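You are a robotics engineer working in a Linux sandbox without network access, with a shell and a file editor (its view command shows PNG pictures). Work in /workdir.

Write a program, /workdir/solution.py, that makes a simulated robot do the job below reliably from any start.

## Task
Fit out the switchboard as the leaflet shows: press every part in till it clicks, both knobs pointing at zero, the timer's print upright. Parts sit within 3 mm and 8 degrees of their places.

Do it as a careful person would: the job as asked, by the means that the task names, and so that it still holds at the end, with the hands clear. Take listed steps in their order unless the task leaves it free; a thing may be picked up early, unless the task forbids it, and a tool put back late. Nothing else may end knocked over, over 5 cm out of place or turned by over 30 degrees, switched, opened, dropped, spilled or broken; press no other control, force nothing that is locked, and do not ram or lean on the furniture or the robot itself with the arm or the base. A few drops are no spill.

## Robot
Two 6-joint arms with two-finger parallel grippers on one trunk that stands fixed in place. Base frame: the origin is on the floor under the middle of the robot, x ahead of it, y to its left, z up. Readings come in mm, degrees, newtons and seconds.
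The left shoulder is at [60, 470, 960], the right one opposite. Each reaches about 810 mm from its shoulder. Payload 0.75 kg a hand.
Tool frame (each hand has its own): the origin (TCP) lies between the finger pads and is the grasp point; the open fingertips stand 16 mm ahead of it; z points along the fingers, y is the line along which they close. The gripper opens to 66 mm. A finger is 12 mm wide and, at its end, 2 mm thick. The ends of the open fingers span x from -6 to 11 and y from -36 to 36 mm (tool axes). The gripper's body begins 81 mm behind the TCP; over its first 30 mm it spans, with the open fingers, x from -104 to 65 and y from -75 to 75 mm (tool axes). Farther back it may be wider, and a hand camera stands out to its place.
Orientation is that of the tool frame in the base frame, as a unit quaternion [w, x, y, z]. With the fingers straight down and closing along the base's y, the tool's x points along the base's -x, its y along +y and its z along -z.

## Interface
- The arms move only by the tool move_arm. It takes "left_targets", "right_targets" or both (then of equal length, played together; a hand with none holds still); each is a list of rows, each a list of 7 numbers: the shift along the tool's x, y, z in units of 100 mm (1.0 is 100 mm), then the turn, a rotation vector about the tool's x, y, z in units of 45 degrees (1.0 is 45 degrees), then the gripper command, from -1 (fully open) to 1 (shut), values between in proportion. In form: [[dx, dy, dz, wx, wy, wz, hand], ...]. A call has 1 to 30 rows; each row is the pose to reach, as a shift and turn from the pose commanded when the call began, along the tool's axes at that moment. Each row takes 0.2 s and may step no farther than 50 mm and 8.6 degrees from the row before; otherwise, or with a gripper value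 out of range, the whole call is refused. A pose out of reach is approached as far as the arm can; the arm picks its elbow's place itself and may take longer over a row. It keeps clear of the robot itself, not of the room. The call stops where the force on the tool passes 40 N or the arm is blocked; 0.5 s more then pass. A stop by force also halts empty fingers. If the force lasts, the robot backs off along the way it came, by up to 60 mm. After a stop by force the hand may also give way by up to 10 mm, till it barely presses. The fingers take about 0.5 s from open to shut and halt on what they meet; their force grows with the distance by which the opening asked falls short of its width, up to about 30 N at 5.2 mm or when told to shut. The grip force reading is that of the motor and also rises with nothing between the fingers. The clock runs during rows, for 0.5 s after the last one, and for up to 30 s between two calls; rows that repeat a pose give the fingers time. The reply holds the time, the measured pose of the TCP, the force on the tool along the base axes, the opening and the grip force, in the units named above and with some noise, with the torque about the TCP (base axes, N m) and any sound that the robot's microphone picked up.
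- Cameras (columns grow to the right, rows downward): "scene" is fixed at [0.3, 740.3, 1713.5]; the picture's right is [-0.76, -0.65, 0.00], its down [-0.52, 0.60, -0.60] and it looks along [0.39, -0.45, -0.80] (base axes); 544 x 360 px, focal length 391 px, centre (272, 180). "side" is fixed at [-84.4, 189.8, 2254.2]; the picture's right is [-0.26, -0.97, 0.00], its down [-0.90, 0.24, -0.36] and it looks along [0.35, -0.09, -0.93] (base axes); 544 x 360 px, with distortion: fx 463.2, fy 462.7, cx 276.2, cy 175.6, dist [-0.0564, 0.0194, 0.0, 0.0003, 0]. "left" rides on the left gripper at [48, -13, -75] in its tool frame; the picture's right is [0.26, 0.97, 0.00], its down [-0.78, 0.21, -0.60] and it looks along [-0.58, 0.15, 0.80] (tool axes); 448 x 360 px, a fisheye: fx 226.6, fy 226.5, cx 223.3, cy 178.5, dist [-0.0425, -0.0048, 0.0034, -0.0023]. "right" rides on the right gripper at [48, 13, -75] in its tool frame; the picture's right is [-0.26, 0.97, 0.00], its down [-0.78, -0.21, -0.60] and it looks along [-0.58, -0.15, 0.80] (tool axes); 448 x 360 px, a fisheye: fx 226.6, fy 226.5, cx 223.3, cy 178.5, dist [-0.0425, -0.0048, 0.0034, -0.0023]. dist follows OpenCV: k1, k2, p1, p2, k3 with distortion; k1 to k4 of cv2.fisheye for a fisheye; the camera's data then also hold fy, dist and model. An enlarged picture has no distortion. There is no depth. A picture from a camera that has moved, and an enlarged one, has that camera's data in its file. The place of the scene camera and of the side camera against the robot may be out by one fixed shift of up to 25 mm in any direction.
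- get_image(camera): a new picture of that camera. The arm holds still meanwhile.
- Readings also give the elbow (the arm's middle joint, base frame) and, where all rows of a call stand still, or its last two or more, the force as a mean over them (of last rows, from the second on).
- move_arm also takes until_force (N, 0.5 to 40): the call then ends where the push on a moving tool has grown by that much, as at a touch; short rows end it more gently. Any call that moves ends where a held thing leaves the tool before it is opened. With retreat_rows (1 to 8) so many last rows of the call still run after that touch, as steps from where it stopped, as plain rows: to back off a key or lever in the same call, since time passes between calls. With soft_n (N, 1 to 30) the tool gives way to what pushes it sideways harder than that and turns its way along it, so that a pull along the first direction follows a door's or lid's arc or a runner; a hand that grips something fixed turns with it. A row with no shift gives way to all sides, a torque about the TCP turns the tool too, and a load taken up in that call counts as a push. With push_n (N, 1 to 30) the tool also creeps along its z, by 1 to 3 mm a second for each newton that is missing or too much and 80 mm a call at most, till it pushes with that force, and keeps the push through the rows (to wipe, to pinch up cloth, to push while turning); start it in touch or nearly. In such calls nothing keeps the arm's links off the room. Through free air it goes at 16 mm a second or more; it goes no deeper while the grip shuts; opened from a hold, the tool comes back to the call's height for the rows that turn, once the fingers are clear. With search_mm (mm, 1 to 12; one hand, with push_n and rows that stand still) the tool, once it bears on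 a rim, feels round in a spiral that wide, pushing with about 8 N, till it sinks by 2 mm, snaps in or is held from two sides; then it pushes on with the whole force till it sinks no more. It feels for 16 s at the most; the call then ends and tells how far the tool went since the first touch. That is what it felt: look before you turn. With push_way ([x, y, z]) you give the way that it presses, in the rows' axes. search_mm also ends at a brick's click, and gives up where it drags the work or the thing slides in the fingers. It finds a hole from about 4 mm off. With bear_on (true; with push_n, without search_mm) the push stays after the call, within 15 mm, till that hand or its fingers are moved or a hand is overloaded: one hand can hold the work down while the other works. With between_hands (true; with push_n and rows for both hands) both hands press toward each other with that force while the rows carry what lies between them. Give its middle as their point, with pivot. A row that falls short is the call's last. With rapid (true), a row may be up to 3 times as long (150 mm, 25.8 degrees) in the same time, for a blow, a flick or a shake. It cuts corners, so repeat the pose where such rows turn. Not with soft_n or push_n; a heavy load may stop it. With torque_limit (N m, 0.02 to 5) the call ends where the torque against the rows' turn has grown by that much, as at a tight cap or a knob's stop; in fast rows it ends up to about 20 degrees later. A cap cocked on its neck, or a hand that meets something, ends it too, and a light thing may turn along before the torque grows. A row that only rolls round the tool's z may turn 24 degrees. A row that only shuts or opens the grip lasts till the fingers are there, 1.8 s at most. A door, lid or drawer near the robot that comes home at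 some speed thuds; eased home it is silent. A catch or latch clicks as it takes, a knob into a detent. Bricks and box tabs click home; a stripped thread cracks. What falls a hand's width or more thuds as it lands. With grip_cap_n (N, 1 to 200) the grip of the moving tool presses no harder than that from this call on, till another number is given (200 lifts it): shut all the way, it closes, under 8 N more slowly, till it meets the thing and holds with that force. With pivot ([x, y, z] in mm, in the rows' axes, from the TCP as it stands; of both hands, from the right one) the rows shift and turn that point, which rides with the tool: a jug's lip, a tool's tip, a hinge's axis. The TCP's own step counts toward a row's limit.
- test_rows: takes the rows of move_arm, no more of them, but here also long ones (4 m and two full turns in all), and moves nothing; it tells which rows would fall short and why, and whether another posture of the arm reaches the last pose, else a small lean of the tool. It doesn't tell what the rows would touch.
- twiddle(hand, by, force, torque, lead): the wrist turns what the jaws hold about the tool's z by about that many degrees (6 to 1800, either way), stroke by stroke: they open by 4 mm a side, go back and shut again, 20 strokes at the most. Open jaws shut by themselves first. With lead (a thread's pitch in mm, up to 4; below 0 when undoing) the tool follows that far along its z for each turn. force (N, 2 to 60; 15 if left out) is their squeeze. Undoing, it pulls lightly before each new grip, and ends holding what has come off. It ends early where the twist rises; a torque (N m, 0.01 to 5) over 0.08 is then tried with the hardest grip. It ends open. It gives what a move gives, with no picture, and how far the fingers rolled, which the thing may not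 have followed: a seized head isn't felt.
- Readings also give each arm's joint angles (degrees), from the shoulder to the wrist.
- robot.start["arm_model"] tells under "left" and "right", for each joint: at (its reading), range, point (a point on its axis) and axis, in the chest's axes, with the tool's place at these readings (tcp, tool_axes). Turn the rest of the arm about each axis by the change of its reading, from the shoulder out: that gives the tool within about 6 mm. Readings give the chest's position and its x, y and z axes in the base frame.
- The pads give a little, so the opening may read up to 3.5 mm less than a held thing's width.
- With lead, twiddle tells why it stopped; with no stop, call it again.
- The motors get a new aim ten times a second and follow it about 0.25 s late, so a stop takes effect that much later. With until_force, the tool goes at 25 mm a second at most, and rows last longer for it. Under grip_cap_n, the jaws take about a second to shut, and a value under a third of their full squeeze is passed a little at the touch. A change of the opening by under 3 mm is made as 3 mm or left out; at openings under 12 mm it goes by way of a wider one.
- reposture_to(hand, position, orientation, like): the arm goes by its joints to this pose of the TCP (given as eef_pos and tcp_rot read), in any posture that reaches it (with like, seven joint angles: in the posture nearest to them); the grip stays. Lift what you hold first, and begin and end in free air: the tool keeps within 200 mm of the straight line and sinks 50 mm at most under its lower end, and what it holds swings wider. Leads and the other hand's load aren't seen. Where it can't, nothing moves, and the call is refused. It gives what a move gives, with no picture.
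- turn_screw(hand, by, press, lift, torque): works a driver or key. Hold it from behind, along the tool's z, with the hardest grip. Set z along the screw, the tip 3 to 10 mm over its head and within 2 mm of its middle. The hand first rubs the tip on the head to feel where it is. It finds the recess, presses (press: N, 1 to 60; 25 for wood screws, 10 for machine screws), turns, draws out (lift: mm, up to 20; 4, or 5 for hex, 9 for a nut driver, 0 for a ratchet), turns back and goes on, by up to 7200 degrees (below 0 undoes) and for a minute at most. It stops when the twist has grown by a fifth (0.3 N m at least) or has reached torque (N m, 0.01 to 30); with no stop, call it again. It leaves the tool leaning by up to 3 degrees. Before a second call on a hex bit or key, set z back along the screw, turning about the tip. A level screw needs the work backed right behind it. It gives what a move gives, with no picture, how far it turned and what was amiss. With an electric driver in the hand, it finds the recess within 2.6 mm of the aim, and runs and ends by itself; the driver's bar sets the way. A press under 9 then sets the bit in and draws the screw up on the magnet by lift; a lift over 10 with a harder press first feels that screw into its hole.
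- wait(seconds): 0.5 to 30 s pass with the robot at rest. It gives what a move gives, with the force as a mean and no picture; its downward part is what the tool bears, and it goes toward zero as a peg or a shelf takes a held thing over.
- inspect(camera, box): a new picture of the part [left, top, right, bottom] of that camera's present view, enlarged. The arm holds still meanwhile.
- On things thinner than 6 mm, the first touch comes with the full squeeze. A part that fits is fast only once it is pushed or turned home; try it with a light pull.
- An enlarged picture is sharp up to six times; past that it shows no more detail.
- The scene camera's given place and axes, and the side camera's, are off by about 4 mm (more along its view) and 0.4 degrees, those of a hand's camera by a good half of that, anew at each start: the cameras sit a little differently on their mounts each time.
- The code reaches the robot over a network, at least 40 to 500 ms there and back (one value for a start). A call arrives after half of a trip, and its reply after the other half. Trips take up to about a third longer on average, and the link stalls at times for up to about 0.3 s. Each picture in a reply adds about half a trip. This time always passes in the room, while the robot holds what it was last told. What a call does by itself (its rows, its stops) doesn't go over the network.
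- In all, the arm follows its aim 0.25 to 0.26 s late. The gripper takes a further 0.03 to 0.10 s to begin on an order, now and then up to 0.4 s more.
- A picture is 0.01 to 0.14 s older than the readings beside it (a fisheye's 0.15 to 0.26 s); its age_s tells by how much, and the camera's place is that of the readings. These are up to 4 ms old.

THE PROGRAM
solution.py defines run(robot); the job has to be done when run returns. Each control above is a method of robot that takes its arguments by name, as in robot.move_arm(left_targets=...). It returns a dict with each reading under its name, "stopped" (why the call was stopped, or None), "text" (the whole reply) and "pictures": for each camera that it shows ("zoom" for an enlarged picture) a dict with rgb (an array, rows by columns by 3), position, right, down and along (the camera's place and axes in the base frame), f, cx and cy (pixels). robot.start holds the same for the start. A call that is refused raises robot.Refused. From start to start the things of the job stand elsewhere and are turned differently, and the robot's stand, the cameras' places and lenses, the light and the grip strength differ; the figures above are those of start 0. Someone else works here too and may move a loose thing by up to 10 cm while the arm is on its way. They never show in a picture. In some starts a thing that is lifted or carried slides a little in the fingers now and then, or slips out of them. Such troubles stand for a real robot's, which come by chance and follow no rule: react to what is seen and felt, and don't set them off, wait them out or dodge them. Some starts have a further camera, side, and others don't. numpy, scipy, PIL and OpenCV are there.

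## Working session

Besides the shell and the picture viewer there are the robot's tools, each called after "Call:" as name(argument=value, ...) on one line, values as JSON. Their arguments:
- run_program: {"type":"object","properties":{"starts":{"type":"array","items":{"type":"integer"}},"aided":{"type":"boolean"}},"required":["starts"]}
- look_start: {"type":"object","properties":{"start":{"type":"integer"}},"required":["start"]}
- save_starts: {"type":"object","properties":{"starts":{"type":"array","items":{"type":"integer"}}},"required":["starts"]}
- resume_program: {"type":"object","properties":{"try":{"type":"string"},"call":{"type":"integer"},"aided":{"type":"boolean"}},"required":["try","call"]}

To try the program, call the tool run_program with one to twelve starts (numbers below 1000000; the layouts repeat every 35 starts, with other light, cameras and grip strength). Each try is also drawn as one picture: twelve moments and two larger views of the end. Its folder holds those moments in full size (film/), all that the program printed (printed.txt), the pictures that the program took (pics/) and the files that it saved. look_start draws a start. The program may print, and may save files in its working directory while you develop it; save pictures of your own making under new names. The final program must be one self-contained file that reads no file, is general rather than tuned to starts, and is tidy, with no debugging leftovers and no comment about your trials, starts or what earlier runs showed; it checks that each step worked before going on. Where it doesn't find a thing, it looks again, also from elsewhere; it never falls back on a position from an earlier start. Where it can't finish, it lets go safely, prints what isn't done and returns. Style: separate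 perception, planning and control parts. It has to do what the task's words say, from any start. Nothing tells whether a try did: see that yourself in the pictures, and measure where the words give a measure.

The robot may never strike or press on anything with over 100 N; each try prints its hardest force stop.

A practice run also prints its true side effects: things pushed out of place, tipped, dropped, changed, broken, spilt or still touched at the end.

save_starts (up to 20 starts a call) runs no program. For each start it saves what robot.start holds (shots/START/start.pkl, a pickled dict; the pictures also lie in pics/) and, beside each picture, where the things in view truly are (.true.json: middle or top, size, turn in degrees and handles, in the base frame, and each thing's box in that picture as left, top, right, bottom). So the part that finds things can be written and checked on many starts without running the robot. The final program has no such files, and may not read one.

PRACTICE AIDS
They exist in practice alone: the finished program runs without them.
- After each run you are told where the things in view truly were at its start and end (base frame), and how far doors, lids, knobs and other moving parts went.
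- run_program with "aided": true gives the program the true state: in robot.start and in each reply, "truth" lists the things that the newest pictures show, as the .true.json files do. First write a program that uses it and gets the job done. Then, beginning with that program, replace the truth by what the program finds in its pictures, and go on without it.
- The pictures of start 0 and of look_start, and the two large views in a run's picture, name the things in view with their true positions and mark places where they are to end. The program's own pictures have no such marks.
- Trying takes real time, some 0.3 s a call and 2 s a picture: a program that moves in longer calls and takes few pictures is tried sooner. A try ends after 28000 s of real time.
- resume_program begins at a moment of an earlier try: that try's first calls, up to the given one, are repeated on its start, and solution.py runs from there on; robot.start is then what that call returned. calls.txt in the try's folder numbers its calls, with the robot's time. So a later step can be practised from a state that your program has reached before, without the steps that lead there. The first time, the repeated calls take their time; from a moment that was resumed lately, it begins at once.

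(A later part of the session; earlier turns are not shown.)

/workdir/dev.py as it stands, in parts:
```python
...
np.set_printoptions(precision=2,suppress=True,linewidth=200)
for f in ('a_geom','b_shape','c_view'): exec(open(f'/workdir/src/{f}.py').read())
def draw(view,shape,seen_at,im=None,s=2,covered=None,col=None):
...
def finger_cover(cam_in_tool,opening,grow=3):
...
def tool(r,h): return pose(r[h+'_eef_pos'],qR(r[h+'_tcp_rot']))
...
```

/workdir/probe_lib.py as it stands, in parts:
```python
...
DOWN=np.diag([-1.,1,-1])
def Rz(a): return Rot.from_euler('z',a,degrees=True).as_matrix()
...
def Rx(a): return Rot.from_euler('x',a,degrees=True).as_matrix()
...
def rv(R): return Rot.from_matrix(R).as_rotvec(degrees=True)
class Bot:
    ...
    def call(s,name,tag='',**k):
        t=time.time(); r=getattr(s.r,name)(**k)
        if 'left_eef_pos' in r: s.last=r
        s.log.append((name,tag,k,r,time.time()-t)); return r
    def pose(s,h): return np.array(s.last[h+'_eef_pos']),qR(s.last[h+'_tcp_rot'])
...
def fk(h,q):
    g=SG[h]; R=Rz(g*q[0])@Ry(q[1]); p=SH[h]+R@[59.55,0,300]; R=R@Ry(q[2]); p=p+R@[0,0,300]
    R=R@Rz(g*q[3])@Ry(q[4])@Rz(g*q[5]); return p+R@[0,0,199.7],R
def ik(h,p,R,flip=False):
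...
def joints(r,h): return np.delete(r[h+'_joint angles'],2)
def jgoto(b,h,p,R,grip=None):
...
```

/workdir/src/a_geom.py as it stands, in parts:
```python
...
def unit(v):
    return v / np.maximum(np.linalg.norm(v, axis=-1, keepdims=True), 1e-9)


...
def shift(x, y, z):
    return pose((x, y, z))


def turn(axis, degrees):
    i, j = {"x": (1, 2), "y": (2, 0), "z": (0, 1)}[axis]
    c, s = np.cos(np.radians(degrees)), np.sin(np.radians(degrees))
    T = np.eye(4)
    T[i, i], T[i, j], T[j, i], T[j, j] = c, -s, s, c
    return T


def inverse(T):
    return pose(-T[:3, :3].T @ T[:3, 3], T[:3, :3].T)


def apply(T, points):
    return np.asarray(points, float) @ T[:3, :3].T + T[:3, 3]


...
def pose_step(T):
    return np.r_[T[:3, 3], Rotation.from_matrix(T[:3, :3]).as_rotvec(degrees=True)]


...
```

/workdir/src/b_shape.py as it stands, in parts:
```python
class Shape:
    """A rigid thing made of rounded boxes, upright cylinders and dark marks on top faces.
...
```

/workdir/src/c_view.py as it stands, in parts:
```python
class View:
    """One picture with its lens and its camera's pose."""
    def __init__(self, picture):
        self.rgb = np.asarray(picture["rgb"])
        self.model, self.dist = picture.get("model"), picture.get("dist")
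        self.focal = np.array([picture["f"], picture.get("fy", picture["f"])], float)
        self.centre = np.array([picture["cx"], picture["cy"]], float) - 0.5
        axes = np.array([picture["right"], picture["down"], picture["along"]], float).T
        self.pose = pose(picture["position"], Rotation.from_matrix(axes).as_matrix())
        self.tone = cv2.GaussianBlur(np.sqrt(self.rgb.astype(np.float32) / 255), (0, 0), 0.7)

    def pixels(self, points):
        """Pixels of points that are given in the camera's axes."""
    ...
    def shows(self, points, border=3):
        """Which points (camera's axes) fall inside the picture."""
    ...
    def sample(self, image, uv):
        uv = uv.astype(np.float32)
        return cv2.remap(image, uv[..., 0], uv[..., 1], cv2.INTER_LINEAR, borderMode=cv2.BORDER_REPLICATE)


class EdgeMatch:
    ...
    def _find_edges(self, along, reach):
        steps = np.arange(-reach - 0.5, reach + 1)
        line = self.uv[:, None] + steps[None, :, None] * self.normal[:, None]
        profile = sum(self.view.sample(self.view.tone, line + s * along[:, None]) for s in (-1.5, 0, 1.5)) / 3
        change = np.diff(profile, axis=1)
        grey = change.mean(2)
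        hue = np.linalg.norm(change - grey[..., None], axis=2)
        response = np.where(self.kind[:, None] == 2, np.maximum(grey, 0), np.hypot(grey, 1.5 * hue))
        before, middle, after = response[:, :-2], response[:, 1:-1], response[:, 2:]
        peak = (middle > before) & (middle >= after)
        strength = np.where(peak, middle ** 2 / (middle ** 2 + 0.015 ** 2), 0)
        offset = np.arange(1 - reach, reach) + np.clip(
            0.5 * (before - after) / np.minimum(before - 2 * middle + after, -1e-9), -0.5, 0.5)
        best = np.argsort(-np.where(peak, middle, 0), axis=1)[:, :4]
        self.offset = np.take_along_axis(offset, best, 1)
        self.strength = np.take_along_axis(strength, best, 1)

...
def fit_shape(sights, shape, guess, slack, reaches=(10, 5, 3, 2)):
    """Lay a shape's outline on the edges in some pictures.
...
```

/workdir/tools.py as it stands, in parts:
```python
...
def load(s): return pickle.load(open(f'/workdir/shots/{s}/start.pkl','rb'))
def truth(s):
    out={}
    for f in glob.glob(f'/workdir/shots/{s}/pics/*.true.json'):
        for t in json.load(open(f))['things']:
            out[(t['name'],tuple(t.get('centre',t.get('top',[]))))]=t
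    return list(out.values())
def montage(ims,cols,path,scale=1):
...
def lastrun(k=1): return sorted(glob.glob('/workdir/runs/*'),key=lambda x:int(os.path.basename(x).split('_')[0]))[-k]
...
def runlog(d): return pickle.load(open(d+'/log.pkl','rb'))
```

```bash
cd /workdir; python3 -c "
from dev import *
D=pickle.load(open(lastrun()+'/D.pkl','rb')); print(D[0][2])
for tag,t,qc,qi,qr,p,pc,F in D: print('%-6s %5.1f'%(tag,t),'cmd',qc-D[0][2],'err',qr-qc,p-pc,F)
" | sed 's/  */ /g'
```

```text
[ 30.23 41.29 76.03 48.83 50.18 -88.12]
rep 9.5 cmd [0. 0. 0. 0. 0. 0.] err [ 0.27 0.31 -0.13 -0.83 0.32 0.62] [-2.4 -0.6 -3.4] [3.2, -1.4, 3.6]
wait 11.2 cmd [0. 0. 0. 0. 0. 0.] err [ 0.27 0.41 -0.13 -0.73 0.22 0.62] [-2.4 -0.4 -4.9] [0.5, -0.9, 2.4]
wait 12.8 cmd [0. 0. 0. 0. 0. 0.] err [ 0.27 0.41 -0.03 -0.73 0.22 0.62] [-2.4 -0.2 -5.4] [-0.1, -0.1, 2.2]
wait 14.5 cmd [0. 0. 0. 0. 0. 0.] err [ 0.17 0.41 -0.03 -0.73 0.22 0.62] [-2.8 0.2 -5.6] [0.6, 0.6, 2.1]
step1 15.4 cmd [ 0.15 0.15 -0.3 0.3 0.3 0.3 ] err [ 0.02 0.46 0.27 -0.53 -0.08 0.02] [-1.87 1.54 -7.16] [-3.8, 1.4, 2.3]
step1 16.3 cmd [ 0.3 0.3 -0.6 0.6 0.6 0.6] err [-0.13 0.31 0.57 -0.33 -0.28 -0.28] [-1.53 2.98 -6.92] [-5.7, 3.7, 1.9]
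step1 17.2 cmd [ 0.45 0.45 -0.9 0.9 0.9 0.9 ] err [-0.28 0.36 0.87 -0.23 -0.18 -0.48] [-2.17 4.51 -8.8 ] [-7.7, 6.1, 1.4]
step1 18.1 cmd [ 0.6 0.6 -1.2 1.2 1.2 1.2] err [-0.23 0.41 0.57 -0.43 -0.18 -0.18] [-1.2 4.73 -8.58] [-10.7, 5.7, 1.7]
step1 19.0 cmd [ 0.75 0.75 -1.5 1.5 1.5 1.5 ] err [-0.18 0.36 0.77 -0.63 -0.38 -0.18] [-1.72 4.64 -9.47] [-10.7, 5.9, 1.1]
step1 19.9 cmd [ 0.9 0.9 -1.8 1.8 1.8 1.8] err [-0.13 0.51 0.37 -0.93 0.12 0.52] [-1.33 4.45 -8.77] [-9.9, 5.9, 0.9]
step1 20.7 cmd [ 1.05 1.05 -2.1 2.1 2.1 2.1 ] err [-0.18 0.36 0.67 -0.43 -0.18 0.12] [-1.32 4.44 -8.48] [-8.9, 5.8, 1.8]
step1 21.6 cmd [ 1.2 1.2 -2.4 2.4 2.4 2.4] err [-0.13 0.31 0.87 -0.63 -0.38 0.12] [-1.51 4.73 -9.79] [-10.7, 6.5, 2.3]
wait 24.4 cmd [ 1.2 1.2 -2.4 2.4 2.4 2.4] err [-0.13 0.41 0.77 -0.63 -0.38 0.12] [-1.51 4.13 -9.59] [-8.8, 4.5, 1.9]
wait 27.0 cmd [ 1.2 1.2 -2.4 2.4 2.4 2.4] err [-0.13 0.41 0.67 -0.53 -0.38 0.12] [-1.41 3.73 -9.49] [-7.1, 3.8, 2.5]
step-1 27.9 cmd [ 1.05 1.05 -2.1 2.1 2.1 2.1 ] err [ 0.02 0.66 0.37 -0.23 -0.08 0.22] [-2.52 1.34 -8.58] [-0.4, 0.8, 0.6]
step-1 28.8 cmd [ 0.9 0.9 -1.8 1.8 1.8 1.8] err [ 0.17 0.81 0.07 -0.33 0.22 0.12] [-3.23 0.65 -9.17] [-1.3, -0.7, 1.0]
step-1 29.7 cmd [ 0.75 0.75 -1.5 1.5 1.5 1.5 ] err [ 0.12 0.96 0.07 -0.03 0.02 -0.18] [ -2.52 0.54 -10.17] [4.3, -2.6, 1.5]
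step-1 30.6 cmd [ 0.6 0.6 -1.2 1.2 1.2 1.2] err [-0.03 1.11 -0.23 -0.23 0.32 0.12] [ -2.1 0.83 -10.48] [0.8, -0.3, 1.0]
step-1 31.5 cmd [ 0.45 0.45 -0.9 0.9 0.9 0.9 ] err [ 0.02 1.26 -0.33 -0.23 0.42 0.02] [ -2.07 0.11 -11.1 ] [4.9, -2.4, 1.7]
step-1 32.5 cmd [ 0.3 0.3 -0.6 0.6 0.6 0.6] err [ 0.07 1.41 0.17 -0.03 0.12 0.02] [ -4.03 1.18 -15.22] [5.8, -3.8, 1.2]
step-1 33.4 cmd [ 0.15 0.15 -0.3 0.3 0.3 0.3 ] err [ 0.02 1.56 -0.13 -0.13 0.42 0.12] [ -3.77 1.14 -15.26] [2.5, -2.4, 0.5]
step-1 34.3 cmd [0. 0. 0. 0. 0. 0.] err [ 0.17 1.71 -0.23 -0.13 0.32 0.42] [ -4.1 -0.2 -16.2] [6.7, -3.1, -0.5]
wait 36.9 cmd [0. 0. 0. 0. 0. 0.] err [ 0.07 1.71 -0.03 -0.13 0.22 -0.28] [ -4.3 0.9 -17.2] [6.9, -3.9, 0.3]
wait 39.6 cmd [0. 0. 0. 0. 0. 0.] err [ 0.07 1.71 0.07 -0.13 0.12 -0.28] [ -4.4 1.2 -17.4] [4.1, -3.5, -1.3]
step1 40.5 cmd [ 0.15 0.15 -0.3 0.3 0.3 0.3 ] err [-0.08 1.56 0.37 -0.33 -0.18 -0.28] [ -3.47 3.34 -17.96] [-0.9, -0.8, -0.7]
step1 41.4 cmd [ 0.3 0.3 -0.6 0.6 0.6 0.6] err [-0.23 1.31 0.67 -0.63 -0.08 -0.08] [ -3.63 5.78 -18.72] [-6.9, 4.0, -0.6]
step1 42.2 cmd [ 0.45 0.45 -0.9 0.9 0.9 0.9 ] err [-0.18 1.16 0.77 -0.43 -0.18 -0.28] [ -3.37 5.01 -17.3 ] [-6.4, 3.3, -1.1]
step1 43.1 cmd [ 0.6 0.6 -1.2 1.2 1.2 1.2] err [-0.13 1.01 0.57 -0.73 -0.08 0.12] [ -2.4 4.83 -15.08] [-8.8, 4.8, -0.4]
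step1 44.0 cmd [ 0.75 0.75 -1.5 1.5 1.5 1.5 ] err [-0.18 0.86 0.57 -1.03 -0.18 0.12] [ -1.22 5.74 -14.37] [-9.2, 4.7, 0.5]
step1 45.0 cmd [ 0.9 0.9 -1.8 1.8 1.8 1.8] err [-0.33 0.81 0.47 -0.83 -0.08 0.22] [ -0.63 5.85 -11.97] [-8.8, 5.6, 1.0]
step1 45.9 cmd [ 1.05 1.05 -2.1 2.1 2.1 2.1 ] err [-0.28 0.66 0.67 -0.63 -0.18 0.12] [ -1.32 5.54 -11.48] [-9.1, 6.0, 0.3]
step1 46.7 cmd [ 1.2 1.2 -2.4 2.4 2.4 2.4] err [-0.23 0.51 0.97 -0.33 -0.38 -0.18] [ -1.61 5.33 -10.99] [-6.2, 3.2, 0.8]
wait 49.4 cmd [ 1.2 1.2 -2.4 2.4 2.4 2.4] err [-0.23 0.51 0.87 -0.33 -0.38 -0.18] [ -1.71 4.93 -10.79] [-4.8, 2.6, 0.5]
wait 52.1 cmd [ 1.2 1.2 -2.4 2.4 2.4 2.4] err [-0.23 0.51 0.87 -0.23 -0.38 -0.18] [ -1.51 4.53 -10.89] [-4.0, 2.8, 1.1]
jump 53.4 cmd [ 0.35 0.82 0.66 -2.61 1.81 0.89] err [ 0.13 0.99 0.21 -0.22 0.01 0.02] [ -3.21 1.46 -10.81] [1.4, -1.2, 0.2]
wait 55.1 cmd [ 0.35 0.82 0.66 -2.61 1.81 0.89] err [ 0.13 0.99 0.21 -0.52 0.01 0.12] [ -3.31 1.96 -11.31] [-0.8, -0.5, -0.2]
jump 56.1 cmd [-0.54 0.58 0.73 0.59 0.06 1.09] err [ 0.11 1.23 0.24 -0.52 0.16 -0.18] [ -4.79 1.58 -14.22] [3.9, -2.3, -0.6]
wait 57.8 cmd [-0.54 0.58 0.73 0.59 0.06 1.09] err [ 0.11 1.23 0.24 -0.42 0.16 -0.18] [ -4.69 1.78 -14.32] [3.3, -1.7, 0.4]
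jump 58.9 cmd [-0.74 -0.16 -0.96 1.2 0.08 -0.58] err [ 0.11 1.87 0.83 -0.73 0.04 0.5 ] [ -7.79 3.83 -25.19] [-3.2, 1.0, -2.6]
wait 60.6 cmd [-0.74 -0.16 -0.96 1.2 0.08 -0.58] err [ 0.11 1.87 0.73 -0.73 0.04 0.5 ] [ -7.19 3.73 -24.19] [-2.6, 0.6, -3.2]
jump 61.7 cmd [-0.78 -0.26 0.02 -0.55 2.59 2.01] err [ 0.15 1.96 0.25 0.02 -0.47 -0.6 ] [ -3.52 1.17 -20.49] [8.3, -4.7, -3.0]
wait 63.3 cmd [-0.78 -0.26 0.02 -0.55 2.59 2.01] err [ 0.15 1.96 0.45 0.02 -0.37 -0.1 ] [ -4.52 1.97 -21.39] [4.4, -2.5, -3.1]
jump 64.4 cmd [-2.71 -1.89 -0.35 -0.84 0.43 0.43] err [-0.02 2.6 0.82 -0.08 0.39 0.08] [ -8.75 3.96 -31.34] [-0.2, 0.2, -4.8]
wait 66.1 cmd [-2.71 -1.89 -0.35 -0.84 0.43 0.43] err [-0.02 2.6 0.72 -0.28 0.29 0.08] [ -8.05 4.16 -30.44] [-0.3, 0.5, -4.2]
jump 67.2 cmd [ 2.12 -1.11 -0.76 4.09 1.29 1.33] err [-0.25 1.72 0.42 -0.71 0.03 0.19] [ -2.11 5.95 -21.41] [-4.4, 2.2, -2.4]
wait 68.8 cmd [ 2.12 -1.11 -0.76 4.09 1.29 1.33] err [-0.25 1.72 0.42 -0.61 0.03 0.19] [ -2.11 5.05 -20.31] [-3.4, 1.7, -1.6]
jump 69.9 cmd [-0.51 -1.65 0.33 0.22 -2.45 -1.37] err [ 0.09 2.26 0.13 -0.15 0.48 0.48] [ -6.18 1.36 -23.8 ] [11.0, -6.1, -3.3]
wait 71.6 cmd [-0.51 -1.65 0.33 0.22 -2.45 -1.37] err [ 0.09 2.16 0.33 -0.35 0.08 0.38] [ -5.68 2.36 -24.5 ] [6.1, -4.8, -3.6]
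jump 72.7 cmd [-0.07 -0.94 -0.2 0.19 0.07 -1.01] err [-0.26 1.45 0.77 -0.32 -0.25 -0.07] [ -2.61 5.79 -19.52] [-1.6, 1.2, -1.2]
wait 74.4 cmd [-0.07 -0.94 -0.2 0.19 0.07 -1.01] err [-0.26 1.45 0.67 -0.32 -0.25 -0.07] [ -2.71 5.39 -19.02] [-0.8, 0.8, -1.8]
```

```bash
cd /workdir; cat probe_lib.py > solution.py; cat >> solution.py <<'E'
def run(robot):
    b=Bot(robot); rng=np.random.default_rng(1); D=[]
    try:
        jgoto(b,'right',[200,-750,1050],DOWN@Rz(60))
        h='left'; P=np.array([500,80,880.]); R=Rx(-42)@Rz(-90)@DOWN
        jgoto(b,h,P+[0,0,30],R)
        qq=Rot.from_matrix(R).as_quat(); r=b.call('reposture_to',hand=h,position=list(P),orientation=[qq[3],*qq[:3]])
        q0=ik(h,P,R); qc=q0.copy()
        def rec(tag):
            r=b.last; D.append((tag,r['time_s'],qc.copy(),qt.copy(),joints(r,h),b.pose(h)[0],fk(h,qt)[0],r[h+'_contact_force'],r[h+'_torque']))
        def go(qs):
            nonlocal qc
            p0,R0=fk(h,qc); rows=[]
            for q in qs:
                x,X=fk(h,q); rows.append(list(R0.T@(x-p0)/100)+list(rv(R0.T@X)/45)+[-1])
            b.call('move_arm',left_targets=rows); qc=np.array(qs[-1])
        band=np.array([.25,1.3,.6,.45,.4,.45]); sg=np.array([1,1,-1,1,1,1])
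        for mode in ('fast','slow','slowrelax','dither'):
          for k in range(9):
            qt=q0+rng.normal(size=6)*[.2,.2,.4,.4,.4,.4]
            back=qt-sg*(2*band+np.array([.6,.6,1.2,1.5,1.5,1.5]))
            pre=[(qc+back)/2,back,back,back]
            if mode=='fast': go(pre+[qt-sg*np.array([.6,.6,1.2,1.5,1.5,1.5]),qt,qt,qt])
            if mode=='slow': go(pre+[qt-sg*np.array([.6,.6,1.2,1.5,1.5,1.5])*a for a in (1,.75,.5,.25,0,0,0)])
            if mode=='slowrelax': go(pre+[qt-sg*np.array([.6,.6,1.2,1.5,1.5,1.5])*a for a in (1,.75,.5,.25,0,0)]+[qt-sg*band*.7]*2)
            if mode=='dither': go([qt-[0,1.5,0,0,0,0]+sg*band*a for a in (-1,-2,-2,0,1.7,1.7,-.2,-1.5,-1.5,.2,1.3,1.3,-.3,-1.15,-1.15,.3,1,1,-.3,-.9,-.9,.3,.8,.8,-.7,-.7,0,0)])
            rec(mode); b.call('wait',seconds=1.5); rec(mode+'w')
    finally: pickle.dump(D,open('D.pkl','wb'))
E
cat > t6.py <<'E'
from dev import *
for k in (1,2):
  D=pickle.load(open(lastrun(k)+'/D.pkl','rb')); print(lastrun(k))
  for m in dict.fromkeys(d[0] for d in D):
    E=np.array([np.r_[d[4]-d[3],d[5]-d[6]] for d in D if d[0]==m])[1:]
    print('%-10s'%m,'mean',E.mean(0),'sd',E.std(0))
E
```

```text
(no output)
```

Call:
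run_program(starts=[8,3])

```text
start 8: the program ran to its end; ended at 219 s after 75 calls; force stops 0; side effects: none; picture: runs/010_start8/film.png
truly, at the start (base frame, mm): porcelain fuse middle [584.0, 191.0, 752.0], turned 30.0 degrees; porcelain fuse middle [361.0, 265.0, 752.0], turned 116.0 degrees; small fuse middle [445.0, 217.0, 750.0], turned -137.0 degrees; relay middle [300.0, -2.0, 751.0], turned 67.0 degrees; relay middle [584.0, -334.0, 751.0], turned 64.0 degrees; timer middle [367.0, -404.0, 762.0], turned -45.0 degrees; red lamp lens middle [660.0, 262.0, 750.0], turned -117.0 degrees; yellow lamp lens middle [599.0, -80.0, 750.0], turned 22.0 degrees; green lamp lens middle [488.0, 332.0, 750.0], turned -147.0 degrees; heat knob middle [524.0, -321.0, 750.0], turned 179.0 degrees; heat knob middle [443.0, -367.0, 750.0], turned -161.0 degrees
truly, at the end (base frame, mm): porcelain fuse middle [584.0, 191.0, 752.0], turned 30.0 degrees; porcelain fuse middle [361.0, 265.0, 752.0], turned 116.0 degrees; small fuse middle [445.0, 217.0, 750.0], turned -137.0 degrees; relay middle [300.0, -2.0, 751.0], turned 67.0 degrees; relay middle [584.0, -334.0, 751.0], turned 64.0 degrees; timer middle [367.0, -404.0, 762.0], turned -45.0 degrees; red lamp lens middle [660.0, 262.0, 750.0], turned -117.0 degrees; yellow lamp lens middle [599.0, -80.0, 750.0], turned 22.0 degrees; green lamp lens middle [488.0, 332.0, 750.0], turned -147.0 degrees; heat knob middle [524.0, -321.0, 750.0], turned 179.0 degrees; heat knob middle [443.0, -367.0, 750.0], turned -161.0 degrees; switchboard leaflet middle [740.0, -82.0, 873.0], turned -93.0 degrees

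start 3: the program ran to its end; ended at 214 s after 75 calls; force stops 0; side effects: none; picture: runs/010_start3/film.png
truly, at the start (base frame, mm): porcelain fuse middle [657.0, 327.0, 752.0], turned -161.0 degrees; porcelain fuse middle [382.0, 146.0, 752.0], turned -157.0 degrees; small fuse middle [498.0, 258.0, 750.0], turned 144.0 degrees; relay middle [304.0, -151.0, 751.0], turned 161.0 degrees; relay middle [327.0, -316.0, 751.0], turned -138.0 degrees; timer middle [388.0, -402.0, 762.0], turned -140.0 degrees; red lamp lens middle [558.0, 224.0, 750.0], turned 97.0 degrees; yellow lamp lens middle [369.0, 318.0, 750.0], turned 30.0 degrees; green lamp lens middle [539.0, 175.0, 750.0], turned -61.0 degrees; heat knob middle [400.0, -328.0, 750.0], turned -140.0 degrees; heat knob middle [543.0, -302.0, 750.0], turned -142.0 degrees
truly, at the end (base frame, mm): porcelain fuse middle [657.0, 327.0, 752.0], turned -161.0 degrees; porcelain fuse middle [382.0, 146.0, 752.0], turned -157.0 degrees; small fuse middle [498.0, 258.0, 750.0], turned 144.0 degrees; relay middle [304.0, -151.0, 751.0], turned 161.0 degrees; relay middle [327.0, -316.0, 751.0], turned -138.0 degrees; timer middle [388.0, -402.0, 762.0], turned -140.0 degrees; red lamp lens middle [558.0, 224.0, 750.0], turned 97.0 degrees; yellow lamp lens middle [369.0, 318.0, 750.0], turned 30.0 degrees; green lamp lens middle [539.0, 175.0, 750.0], turned -61.0 degrees; heat knob middle [400.0, -328.0, 750.0], turned -140.0 degrees; heat knob middle [543.0, -302.0, 750.0], turned -142.0 degrees; switchboard leaflet middle [726.0, 53.0, 873.0], turned -89.0 degrees
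```

```bash
cd /workdir; python3 t6.py
```

```text
/workdir/runs/010_start8
fast       mean [-0.05  0.42  0.72 -0.5  -0.2   0.04 -2.4   3.27 -9.2 ] sd [0.09 0.21 0.28 0.19 0.17 0.14 0.91 0.81 0.65]
fastw      mean [-0.01  0.46  0.59 -0.49 -0.18  0.05 -2.28  2.8  -8.95] sd [0.1  0.21 0.3  0.21 0.2  0.15 0.91 0.7  0.71]
slow       mean [-0.17  0.38  0.73 -0.41 -0.17 -0.12 -1.65  4.25 -8.82] sd [0.05 0.06 0.11 0.17 0.13 0.2  0.36 0.37 0.46]
sloww      mean [-0.16  0.42  0.63 -0.41 -0.15 -0.12 -1.51  3.81 -8.55] sd [0.06 0.07 0.11 0.17 0.14 0.2  0.37 0.37 0.49]
slowrelax  mean [-0.12  0.31  0.75 -0.52 -0.22 -0.21 -1.97  3.99 -8.56] sd [0.04 0.11 0.21 0.13 0.17 0.24 0.56 0.51 0.91]
slowrelaxw mean [-0.12  0.31  0.78 -0.51 -0.23 -0.22 -1.92  4.   -8.55] sd [0.04 0.11 0.23 0.12 0.19 0.24 0.53 0.43 0.86]
dither     mean [ 0.06  0.13  0.44 -0.44 -0.11  0.04 -1.87  1.58 -4.82] sd [0.08 0.07 0.2  0.19 0.15 0.19 0.68 0.93 1.16]
ditherw    mean [ 0.05  0.1   0.39 -0.44 -0.11  0.04 -1.65  1.43 -4.37] sd [0.07 0.1  0.16 0.17 0.12 0.19 0.58 0.84 0.96]
/workdir/runs/010_start3
fast       mean [-0.16  0.27  1.07 -0.39 -0.3  -0.3  -2.47  4.84 -9.59] sd [0.07 0.14 0.35 0.23 0.21 0.32 0.61 0.67 1.09]
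fastw      mean [-0.16  0.28  0.95 -0.34 -0.25 -0.28 -2.32  4.45 -9.33] sd [0.07 0.14 0.34 0.19 0.24 0.32 0.62 0.68 1.08]
slow       mean [-0.2   0.47  0.57 -0.52 -0.05 -0.06 -1.41  4.17 -9.02] sd [0.05 0.16 0.28 0.24 0.21 0.17 0.77 0.48 0.34]
sloww      mean [-0.15  0.53  0.46 -0.53 -0.02 -0.04 -1.25  3.8  -8.92] sd [0.05 0.13 0.26 0.23 0.17 0.18 0.68 0.43 0.33]
slowrelax  mean [-0.18  0.43  0.6  -0.65 -0.07 -0.06 -1.48  4.34 -9.05] sd [0.09 0.17 0.24 0.11 0.15 0.17 0.53 0.64 0.82]
slowrelaxw mean [-0.17  0.43  0.64 -0.65 -0.09 -0.06 -1.46  4.35 -9.08] sd [0.07 0.17 0.24 0.11 0.17 0.17 0.45 0.61 0.79]
dither     mean [-0.01  0.04  0.58 -0.21 -0.12 -0.29 -2.02  1.69 -4.1 ] sd [0.07 0.13 0.15 0.1  0.19 0.24 0.31 0.73 1.32]
ditherw    mean [-0.01  0.03  0.55 -0.21 -0.11 -0.28 -1.95  1.64 -3.76] sd [0.07 0.11 0.19 0.1  0.21 0.26 0.27 0.71 1.4 ]
```

```bash
cd /workdir; cat > t7.py <<'E'
from dev import *
P,groups=pickle.load(open('g1.pkl','rb'))
logs={d:runlog(d)[1] for d in set(G['d'] for G in groups)}
ims=[]
for X in ((-50,87,8),(-50,-12,8),(-45,-125,10),(73,75,14),(55,-40,14)):
    C=[]
    for G in groups:
        z=View(logs[G['d']][G['i']+1][3]['pictures']['zoom']); S=inverse(z.pose)@G['T']; c=apply(S,[X])
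        cov=finger_cover(inverse(G['tl'])@z.pose,66,12)
        if z.shows(c,30)[0] and not cov(c)[0]:
            e=unit(inverse(S)[:3,3]-X); C.append((np.linalg.norm(c)*(1 if .4<e[2]<.85 else 1.8),z,c))
    C.sort(key=lambda x:x[0])
    for _,z,c in C[:4]:
        u=z.pixels(c)[0]; g=7/(z.focal[0]/c[0,2])
        ims.append((255*(cv2.warpAffine(z.rgb,np.array([[g,0,170-g*u[0]],[0,g,170-g*u[1]]]),(340,340),flags=cv2.INTER_CUBIC)/255)**.7).astype(np.uint8))
montage(ims,4,'v/a.png')
E
python3 t7.py
```

```text
(no output)
```

View /workdir/v/a.png

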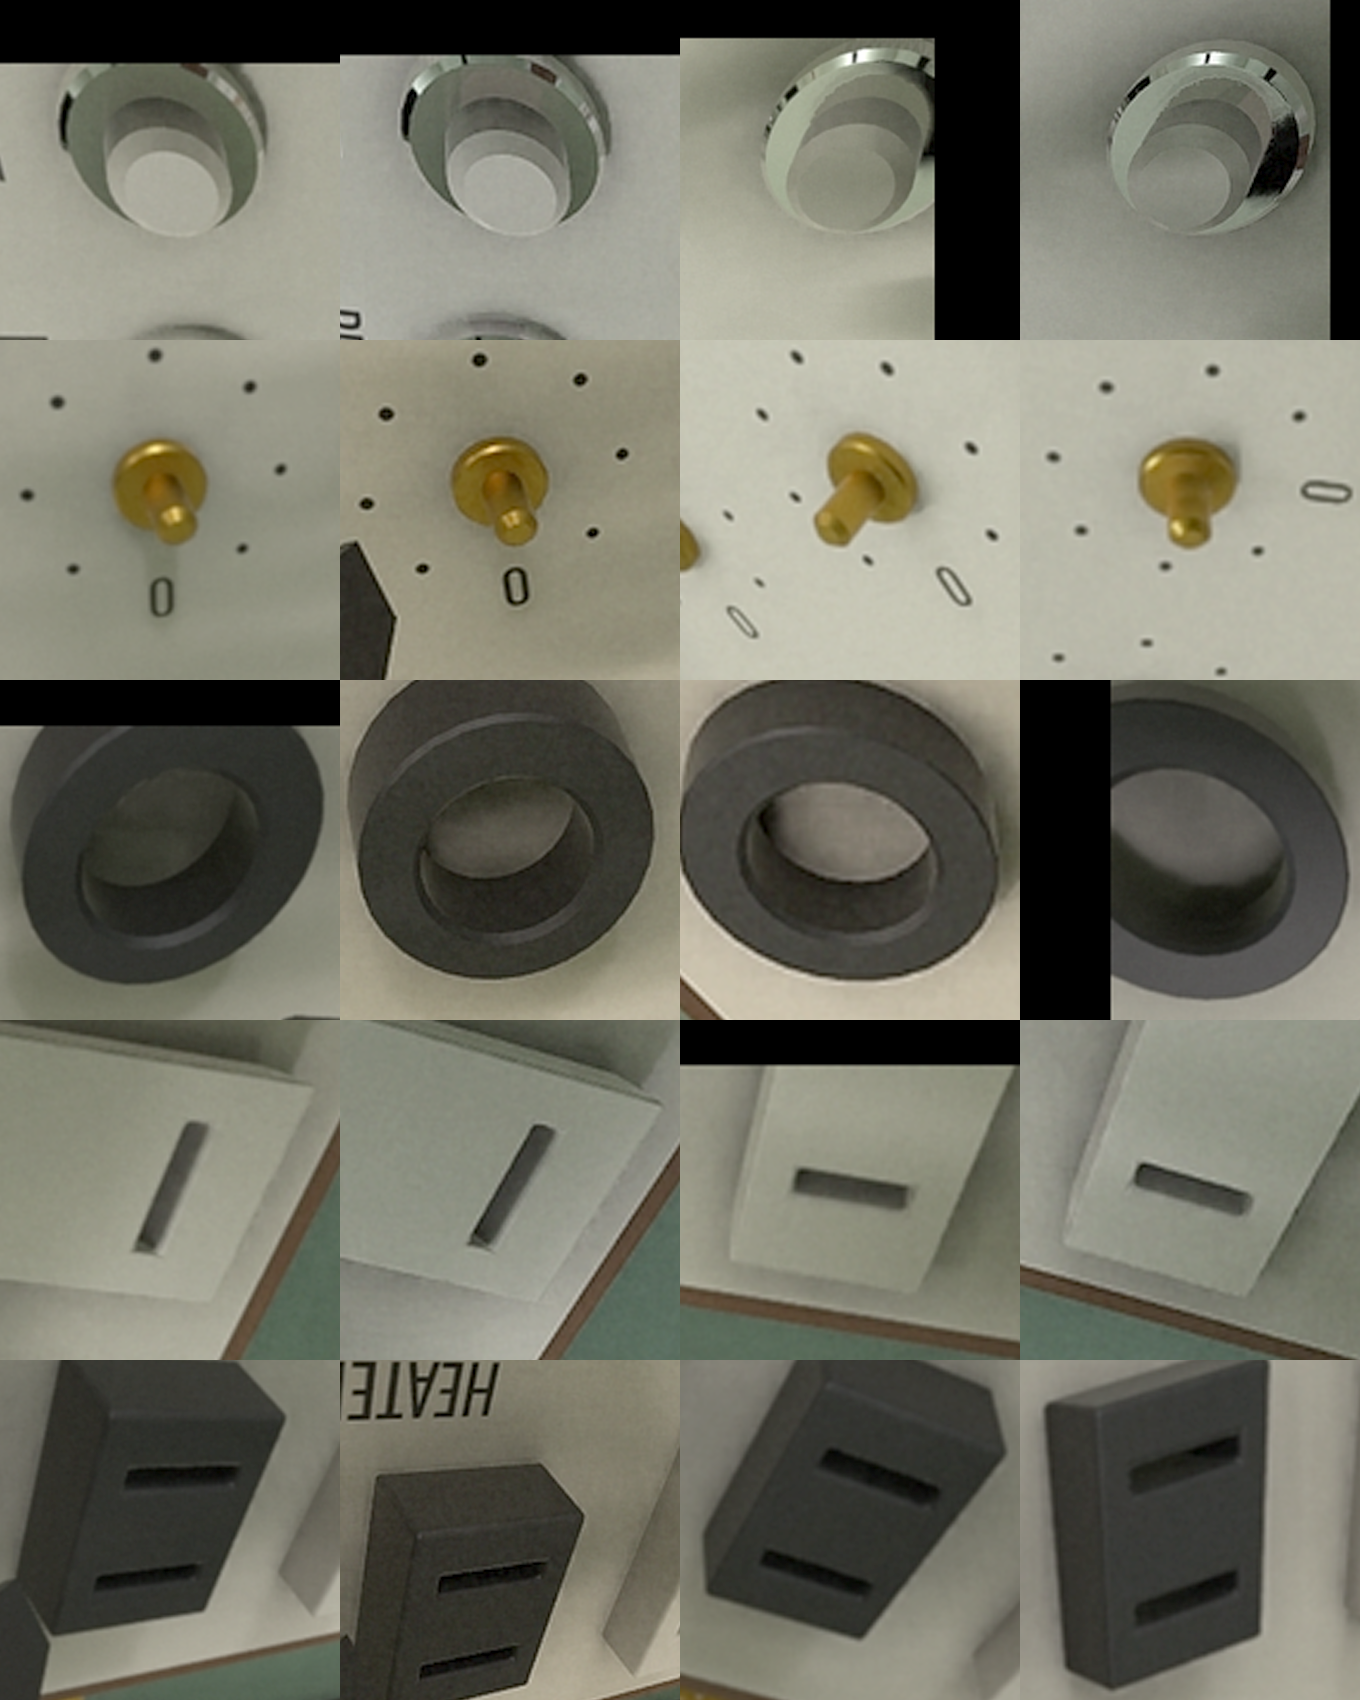

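```bash
cd /workdir; python3 - <<'E'
s=open('src/c_view.py').read()
s=s.replace("cv2.GaussianBlur(np.sqrt(self.rgb.astype(np.float32) / 255), (0, 0), 0.7)","cv2.GaussianBlur(self.rgb.astype(np.float32) / 255, (0, 0), 0.7)")
s=s.replace("change = np.diff(profile, axis=1)\n","change = np.diff(profile, axis=1) / np.sqrt(4 * profile.mean((1, 2), keepdims=True) + 0.1)\n")
open('src/c_view.py','w').write(s)
E
cat > src/d_models.py <<'E'
# ======================================================================================
# The things of the job.  The board's frame lies in the middle of its face, x away from
# the robot.  A part's frame lies where it bears on its seat, with the board's axes.
# ======================================================================================

TABLE_HEIGHT = 740.0
BOARD_SIZE = (220, 340, 40)
SOCKET_HEIGHT = 13.7
# y, length, width, distance of the slots from the middle, slot's size
SOCKETS = ((135, 66, 30, 18, (3.9, 17.2)), (75, 66, 30, 18, (3.9, 17.2)), (15, 52, 26, 13, (3.9, 13.2)),
           (-40, 38, 28, 9, (3.5, 18)), (-90, 38, 28, 9, (3.5, 18)))
SOCKET_ROW, POST_ROW = 55, -50
LAMPS, SHAFTS, RING = (135, 87, 39), (-12, -68), (-45, -125)


def board_shape():
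    length, width, height = BOARD_SIZE
    boxes = [((0, 0, -height / 2 - 0.3), (length, width, height), 3)]
    patches = [((0, 0, 0), (length - 12, width - 12), -1)]
    cylinders, dots = [(*RING, 20.9, 0, SOCKET_HEIGHT, 0.5)], []
    for y, length, width, apart, slot in SOCKETS:
        boxes.append(((SOCKET_ROW, y, SOCKET_HEIGHT / 2), (length, width, SOCKET_HEIGHT), 0.3))
        patches += [((SOCKET_ROW + side * apart, y, SOCKET_HEIGHT), slot, 1) for side in (-1, 1)]
    for y in LAMPS:
        cylinders += [(POST_ROW, y, 13, 0, 2.8, 1.2), (POST_ROW, y, 8, 2.8, 14, 3)]
    for y in SHAFTS:
        cylinders += [(POST_ROW, y, 6.9, 0, 2.7, 1.2), (POST_ROW, y, 2.9, 2.7, 14, 1.5)]
        dots += [((POST_ROW + 19.05 * np.cos(a), y + 19.05 * np.sin(a), 0), 1.0, 1)
                 for a in np.radians(np.arange(45, 360, 45))]
    return Shape(boxes, cylinders, patches, dots, spacing=2.5)


BOARD = board_shape()


E
cat > src/e_find.py <<'E'
def plan_view(view, camera, frame, half, scale, covered=None):
    """The picture laid on the xy plane of a frame (rows along x, columns along y), and where it is valid."""
    x, y = np.meshgrid(*(np.arange(-h, h + 1e-6, scale) for h in half), indexing="ij")
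    points = apply(inverse(camera) @ frame, np.c_[x.ravel(), y.ravel(), 0 * x.ravel()])
    valid = view.shows(points)
    if covered is not None:
        valid[valid] = ~covered(points[valid])
    return view.sample(view.tone, view.pixels(points).reshape(*x.shape, 2)), valid.reshape(x.shape)


def board_pattern(scale):
    """How light the board and the table round it look from above."""
    x, y = np.meshgrid(*(np.arange(-h, h + 1e-6, scale) for h in (130, 190)), indexing="ij")
    pattern = np.full(x.shape, 0.4, np.float32)
    pattern[(abs(x) < BOARD_SIZE[0] / 2 + 3) & (abs(y) < BOARD_SIZE[1] / 2 + 3)] = 0.2
    pattern[(abs(x) < BOARD_SIZE[0] / 2 - 6) & (abs(y) < BOARD_SIZE[1] / 2 - 6)] = 0.8
    for middle, length, width, _, _ in SOCKETS[3:]:
        pattern[(abs(x - SOCKET_ROW) < length / 2) & (abs(y - middle) < width / 2)] = -0.4
    pattern[np.hypot(x - RING[0], y - RING[1]) < 21] = -0.4
    return cv2.GaussianBlur(pattern, (0, 0), 1.0)


def search_board(view, camera, covered, lean):
    """The board's pose, with no guess of it; the camera may lean by some degrees more than it is said to."""
    scale, half = 5.0, (350, 450)
    pattern, found = board_pattern(scale), []
    leans = (-lean, 0, lean) if lean else (0,)
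    for about_x, about_y, yaw in itertools.product(leans, leans, range(-30, 31, 6)):
        eye = pose(camera[:3, 3])
        frame = (eye @ turn("x", about_x) @ turn("y", about_y) @ inverse(eye)
                 @ shift(480, 0, TABLE_HEIGHT + BOARD_SIZE[2]) @ turn("z", yaw))
        colour, valid = plan_view(view, camera, frame, half, scale, covered)
        valid = valid.astype(np.float32)
        light = colour.mean(2) * valid

        def total(image, weight):
            return cv2.matchTemplate(image, weight, cv2.TM_CCORR)

        ones = np.ones_like(pattern)
        count = np.maximum(total(valid, ones), 1)
        a, b = total(light, ones), total(valid, pattern)
        spread = (total(light ** 2, ones) - a * a / count) * (total(valid, pattern ** 2) - b * b / count)
        score = (total(light, pattern) - a * b / count) / np.sqrt(np.maximum(spread, 1.0))
        score *= np.minimum(count / pattern.size / 0.7, 1)
        _, best, _, (column, row) = cv2.minMaxLoc(score)
        at = (np.array([row, column]) + (np.array(pattern.shape) - 1) / 2) * scale - half
        found.append((best, frame @ shift(*at, 0)))
    found.sort(key=lambda f: -f[0])
    slack = (20, 20, 20, lean + 0.5, lean + 0.5, 6)
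    fits = [fit_shape([(view, camera, covered)], BOARD, guess, slack, (10, 7, 5, 3, 2)) for _, guess in found[:5]]
    return max(fits, key=lambda fit: fit[1])


E
sed -i "s/for f in ('a_geom','b_shape','c_view')/for f in ('a_geom','b_shape','c_view','d_models','e_find')/" dev.py
cat > t8.py <<'E'
from dev import *
out={}
for s in range(35):
    d=load(s); o=''
    for c in ('side','right','left'):
        v=View(d['pictures'][c]); cov=finger_cover(inverse(tool(d,c))@v.pose,66) if c in('left','right') else None
        T,su,_=search_board(v,v.pose,cov,4 if cov else 0); out[s,c]=T,su
        o+=f' {c} {pose_step(T).round(0)} {su:.2f}'
    print(s,' '.join(o.split()),[(t['centre'][:2],t['yaw']) for t in truth(s) if 'leaf' in t['name']],flush=True)
pickle.dump(out,open('boards.pkl','wb'))
E
time OMP_NUM_THREADS=1 python3 t8.py
```

```text
0 side [508. -56. 778. -1. 0. -1.] 0.51 right [518. -70. 786. -4. -2. 0.] 0.71 left [338. 243. 733. 3. 7. -11.] 0.19 [([738.0, -131.0], -94.0)]
1 side [460. 52. 786. 0. 0. -0.] 0.61 right [466. 41. 780. -2. -2. 0.] 0.65 left [451. 36. 786. -3. 1. 2.] 0.49 []
2 side [448. 45. 796. 0. 0. -0.] 0.59 right [451. 59. 791. 1. -1. 2.] 0.68 left [456. 58. 764. 1. -0. 1.] 0.54 [([747.0, -36.0], -94.0)]
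3 side [460. -53. 788. -0. -0. -0.] 0.54 right [432. -46. 767. 2. 5. 3.] 0.72 left [431. -72. 782. -3. 2. 1.] 0.64 []
4 side [457. 40. 786. 0. 0. -0.] 0.55 right [461. 36. 780. -3. -2. -1.] 0.64 left [376. 117. 768. -6. -0. 0.] 0.13 [([760.0, 31.0], -94.0)]
5 side [510. -6. 795. 0. 1. -0.] 0.66 right [516. -27. 775. 0. 1. -7.] 0.67 left [334. 298. 746. -1. -1. -19.] 0.13 []
6 side [460. -50. 785. 0. 0. 0.] 0.49 right [466. -43. 784. -0. -2. 3.] 0.62 left [482. -52. 784. -1. -4. 4.] 0.53 []
7 side [ 457. -154. 786. -0. -0. 1.] 0.64 right [ 442. -154. 779. -1. 2. 5.] 0.68 left [ 452. -156. 779. -1. -1. -0.] 0.46 []
8 side [456. -68. 791. 0. -0. 0.] 0.68 right [455. -30. 790. 4. -0. -3.] 0.66 left [432. -72. 783. -2. 0. -4.] 0.61 []
9 side [501. -7. 785. 0. 0. 0.] 0.43 right [504. -13. 777. 2. 2. -5.] 0.70 left [494. -0. 777. 1. 0. -2.] 0.53 []
10 side [ 505. -109. 789. -0. 0. 0.] 0.66 right [503. -91. 789. 0. -1. 2.] 0.75 left [730. 29. 813. -8. -2. -0.] 0.26 []
11 side [ 704. -241. 776. -0. 0. -3.] 0.23 right [436. -34. 777. 4. 2. -0.] 0.59 left [461. -62. 789. -1. -3. 0.] 0.45 [([702.0, -94.0], -91.0)]
12 side [399. -15. 777. 0. -0. 0.] 0.52 right [394. -14. 774. -2. 1. 3.] 0.67 left [388. -23. 788. -4. 5. 4.] 0.64 [([708.0, -9.0], -94.0)]
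13 side [ 454. -161. 780. 0. -0. 0.] 0.57 right [ 449. -133. 798. 6. 2. -0.] 0.72 left [ 451. -143. 769. 2. 0. -2.] 0.67 [([754.0, -194.0], -90.0)]
14 side [ 557. -102. 788. -0. -0. -0.] 0.68 right [544. -80. 781. 2. 0. 3.] 0.75 left [ 599. -101. 746. 0. -4. 4.] 0.48 []
15 side [ 503. -161. 783. 0. 0. -0.] 0.52 right [ 497. -131. 780. 3. 1. 2.] 0.59 left [561. 96. 771. 0. 8. 3.] 0.12 []
16 side [403. -12. 789. 0. 0. 0.] 0.49 right [420. 3. 784. -1. -4. 0.] 0.75 left [784. 126. 806. 3. -9. -30.] 0.31 [([708.0, 42.0], -90.0)]
17 side [464. -49. 783. -0. 0. 0.] 0.60 right [460. -48. 782. -1. -2. 3.] 0.73 left [467. -51. 781. -1. -2. 3.] 0.59 []
18 side [512. 1. 783. 0. 0. 0.] 0.61 right [517. -3. 790. -1. -3. 0.] 0.59 left [523. -6. 782. 1. -7. -4.] 0.65 []
19 side [456. 37. 792. -0. -0. 0.] 0.64 right [472. 31. 774. -5. -4. 2.] 0.66 left [454. 39. 778. 1. -2. -4.] 0.58 [([771.0, -36.0], -91.0)]
20 side [456. -46. 789. -0. 0. -0.] 0.58 right [454. -46. 779. 1. 0. 2.] 0.76 left [452. -47. 769. 2. 0. -1.] 0.56 []
21 side [456. 44. 783. 0. 0. 1.] 0.48 right [457. 53. 783. 1. -1. -0.] 0.77 left [460. 69. 765. 5. 0. -0.] 0.58 []
22 side [360. 217. 786. 0. -0. 0.] 0.20 right [466. -63. 782. -2. -2. -2.] 0.68 left [439. -55. 778. -0. 1. -2.] 0.54 []
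23 side [503. 105. 790. -0. 0. -0.] 0.69 right [519. 93. 786. 0. -2. -2.] 0.85 left [483. 85. 784. -1. 3. -2.] 0.55 []
24 side [448. 42. 791. -0. -0. -0.] 0.67 right [456. 57. 786. 3. 1. -2.] 0.71 left [447. 31. 781. -0. -0. -3.] 0.55 []
25 side [461. 52. 785. 0. 0. 0.] 0.58 right [455. 36. 773. -2. 1. 1.] 0.77 left [437. 29. 784. -3. 2. -2.] 0.59 []
26 side [448. 52. 785. 0. 0. 0.] 0.43 right [466. 57. 785. -1. -3. 3.] 0.75 left [423. 45. 767. 3. 0. -10.] 0.62 []
27 side [508. 6. 782. -0. 0. -0.] 0.60 right [485. 21. 781. 4. 3. 3.] 0.71 left [516. -2. 779. -0. -2. 2.] 0.68 []
28 side [455. 157. 787. 0. 0. -0.] 0.59 right [453. 156. 792. 1. -1. 0.] 0.69 left [443. 146. 775. -1. 3. 1.] 0.67 [([747.0, 32.0], -90.0)]
29 side [447. -61. 784. 0. -0. 0.] 0.50 right [460. -51. 789. -1. -2. 0.] 0.74 left [429. -56. 784. -1. 4. 0.] 0.58 [([701.0, 58.0], -86.0)]
30 side [ 462. -103. 790. 0. 0. -0.] 0.68 right [ 469. -117. 776. -2. -1. -2.] 0.65 left [ 467. -100. 783. -1. -1. 4.] 0.68 [([750.0, 13.0], -88.0)]
31 side [454. -59. 790. 0. -0. 0.] 0.71 right [447. -50. 774. 1. 2. -0.] 0.56 left [444. -51. 776. -3. 4. 3.] 0.65 [([737.0, -39.0], -92.0)]
32 side [412. 90. 786. -0. -0. 0.] 0.45 right [416. 93. 784. -1. -1. -2.] 0.72 left [400. 100. 775. 1. 0. -1.] 0.76 [([719.0, 114.0], -91.0)]
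33 side [ 456. -142. 793. 0. -0. 0.] 0.63 right [ 449. -159. 774. -2. 1. 4.] 0.54 left [718. -55. 825. -1. 2. 1.] 0.33 []
34 side [509. -14. 788. 0. 0. -0.] 0.63 right [491. -10. 772. 0. 3. -1.] 0.62 left [509. 12. 770. 2. 1. 2.] 0.61 []
real	2m53.091s
user	2m27.191s
sys	0m25.139s
```

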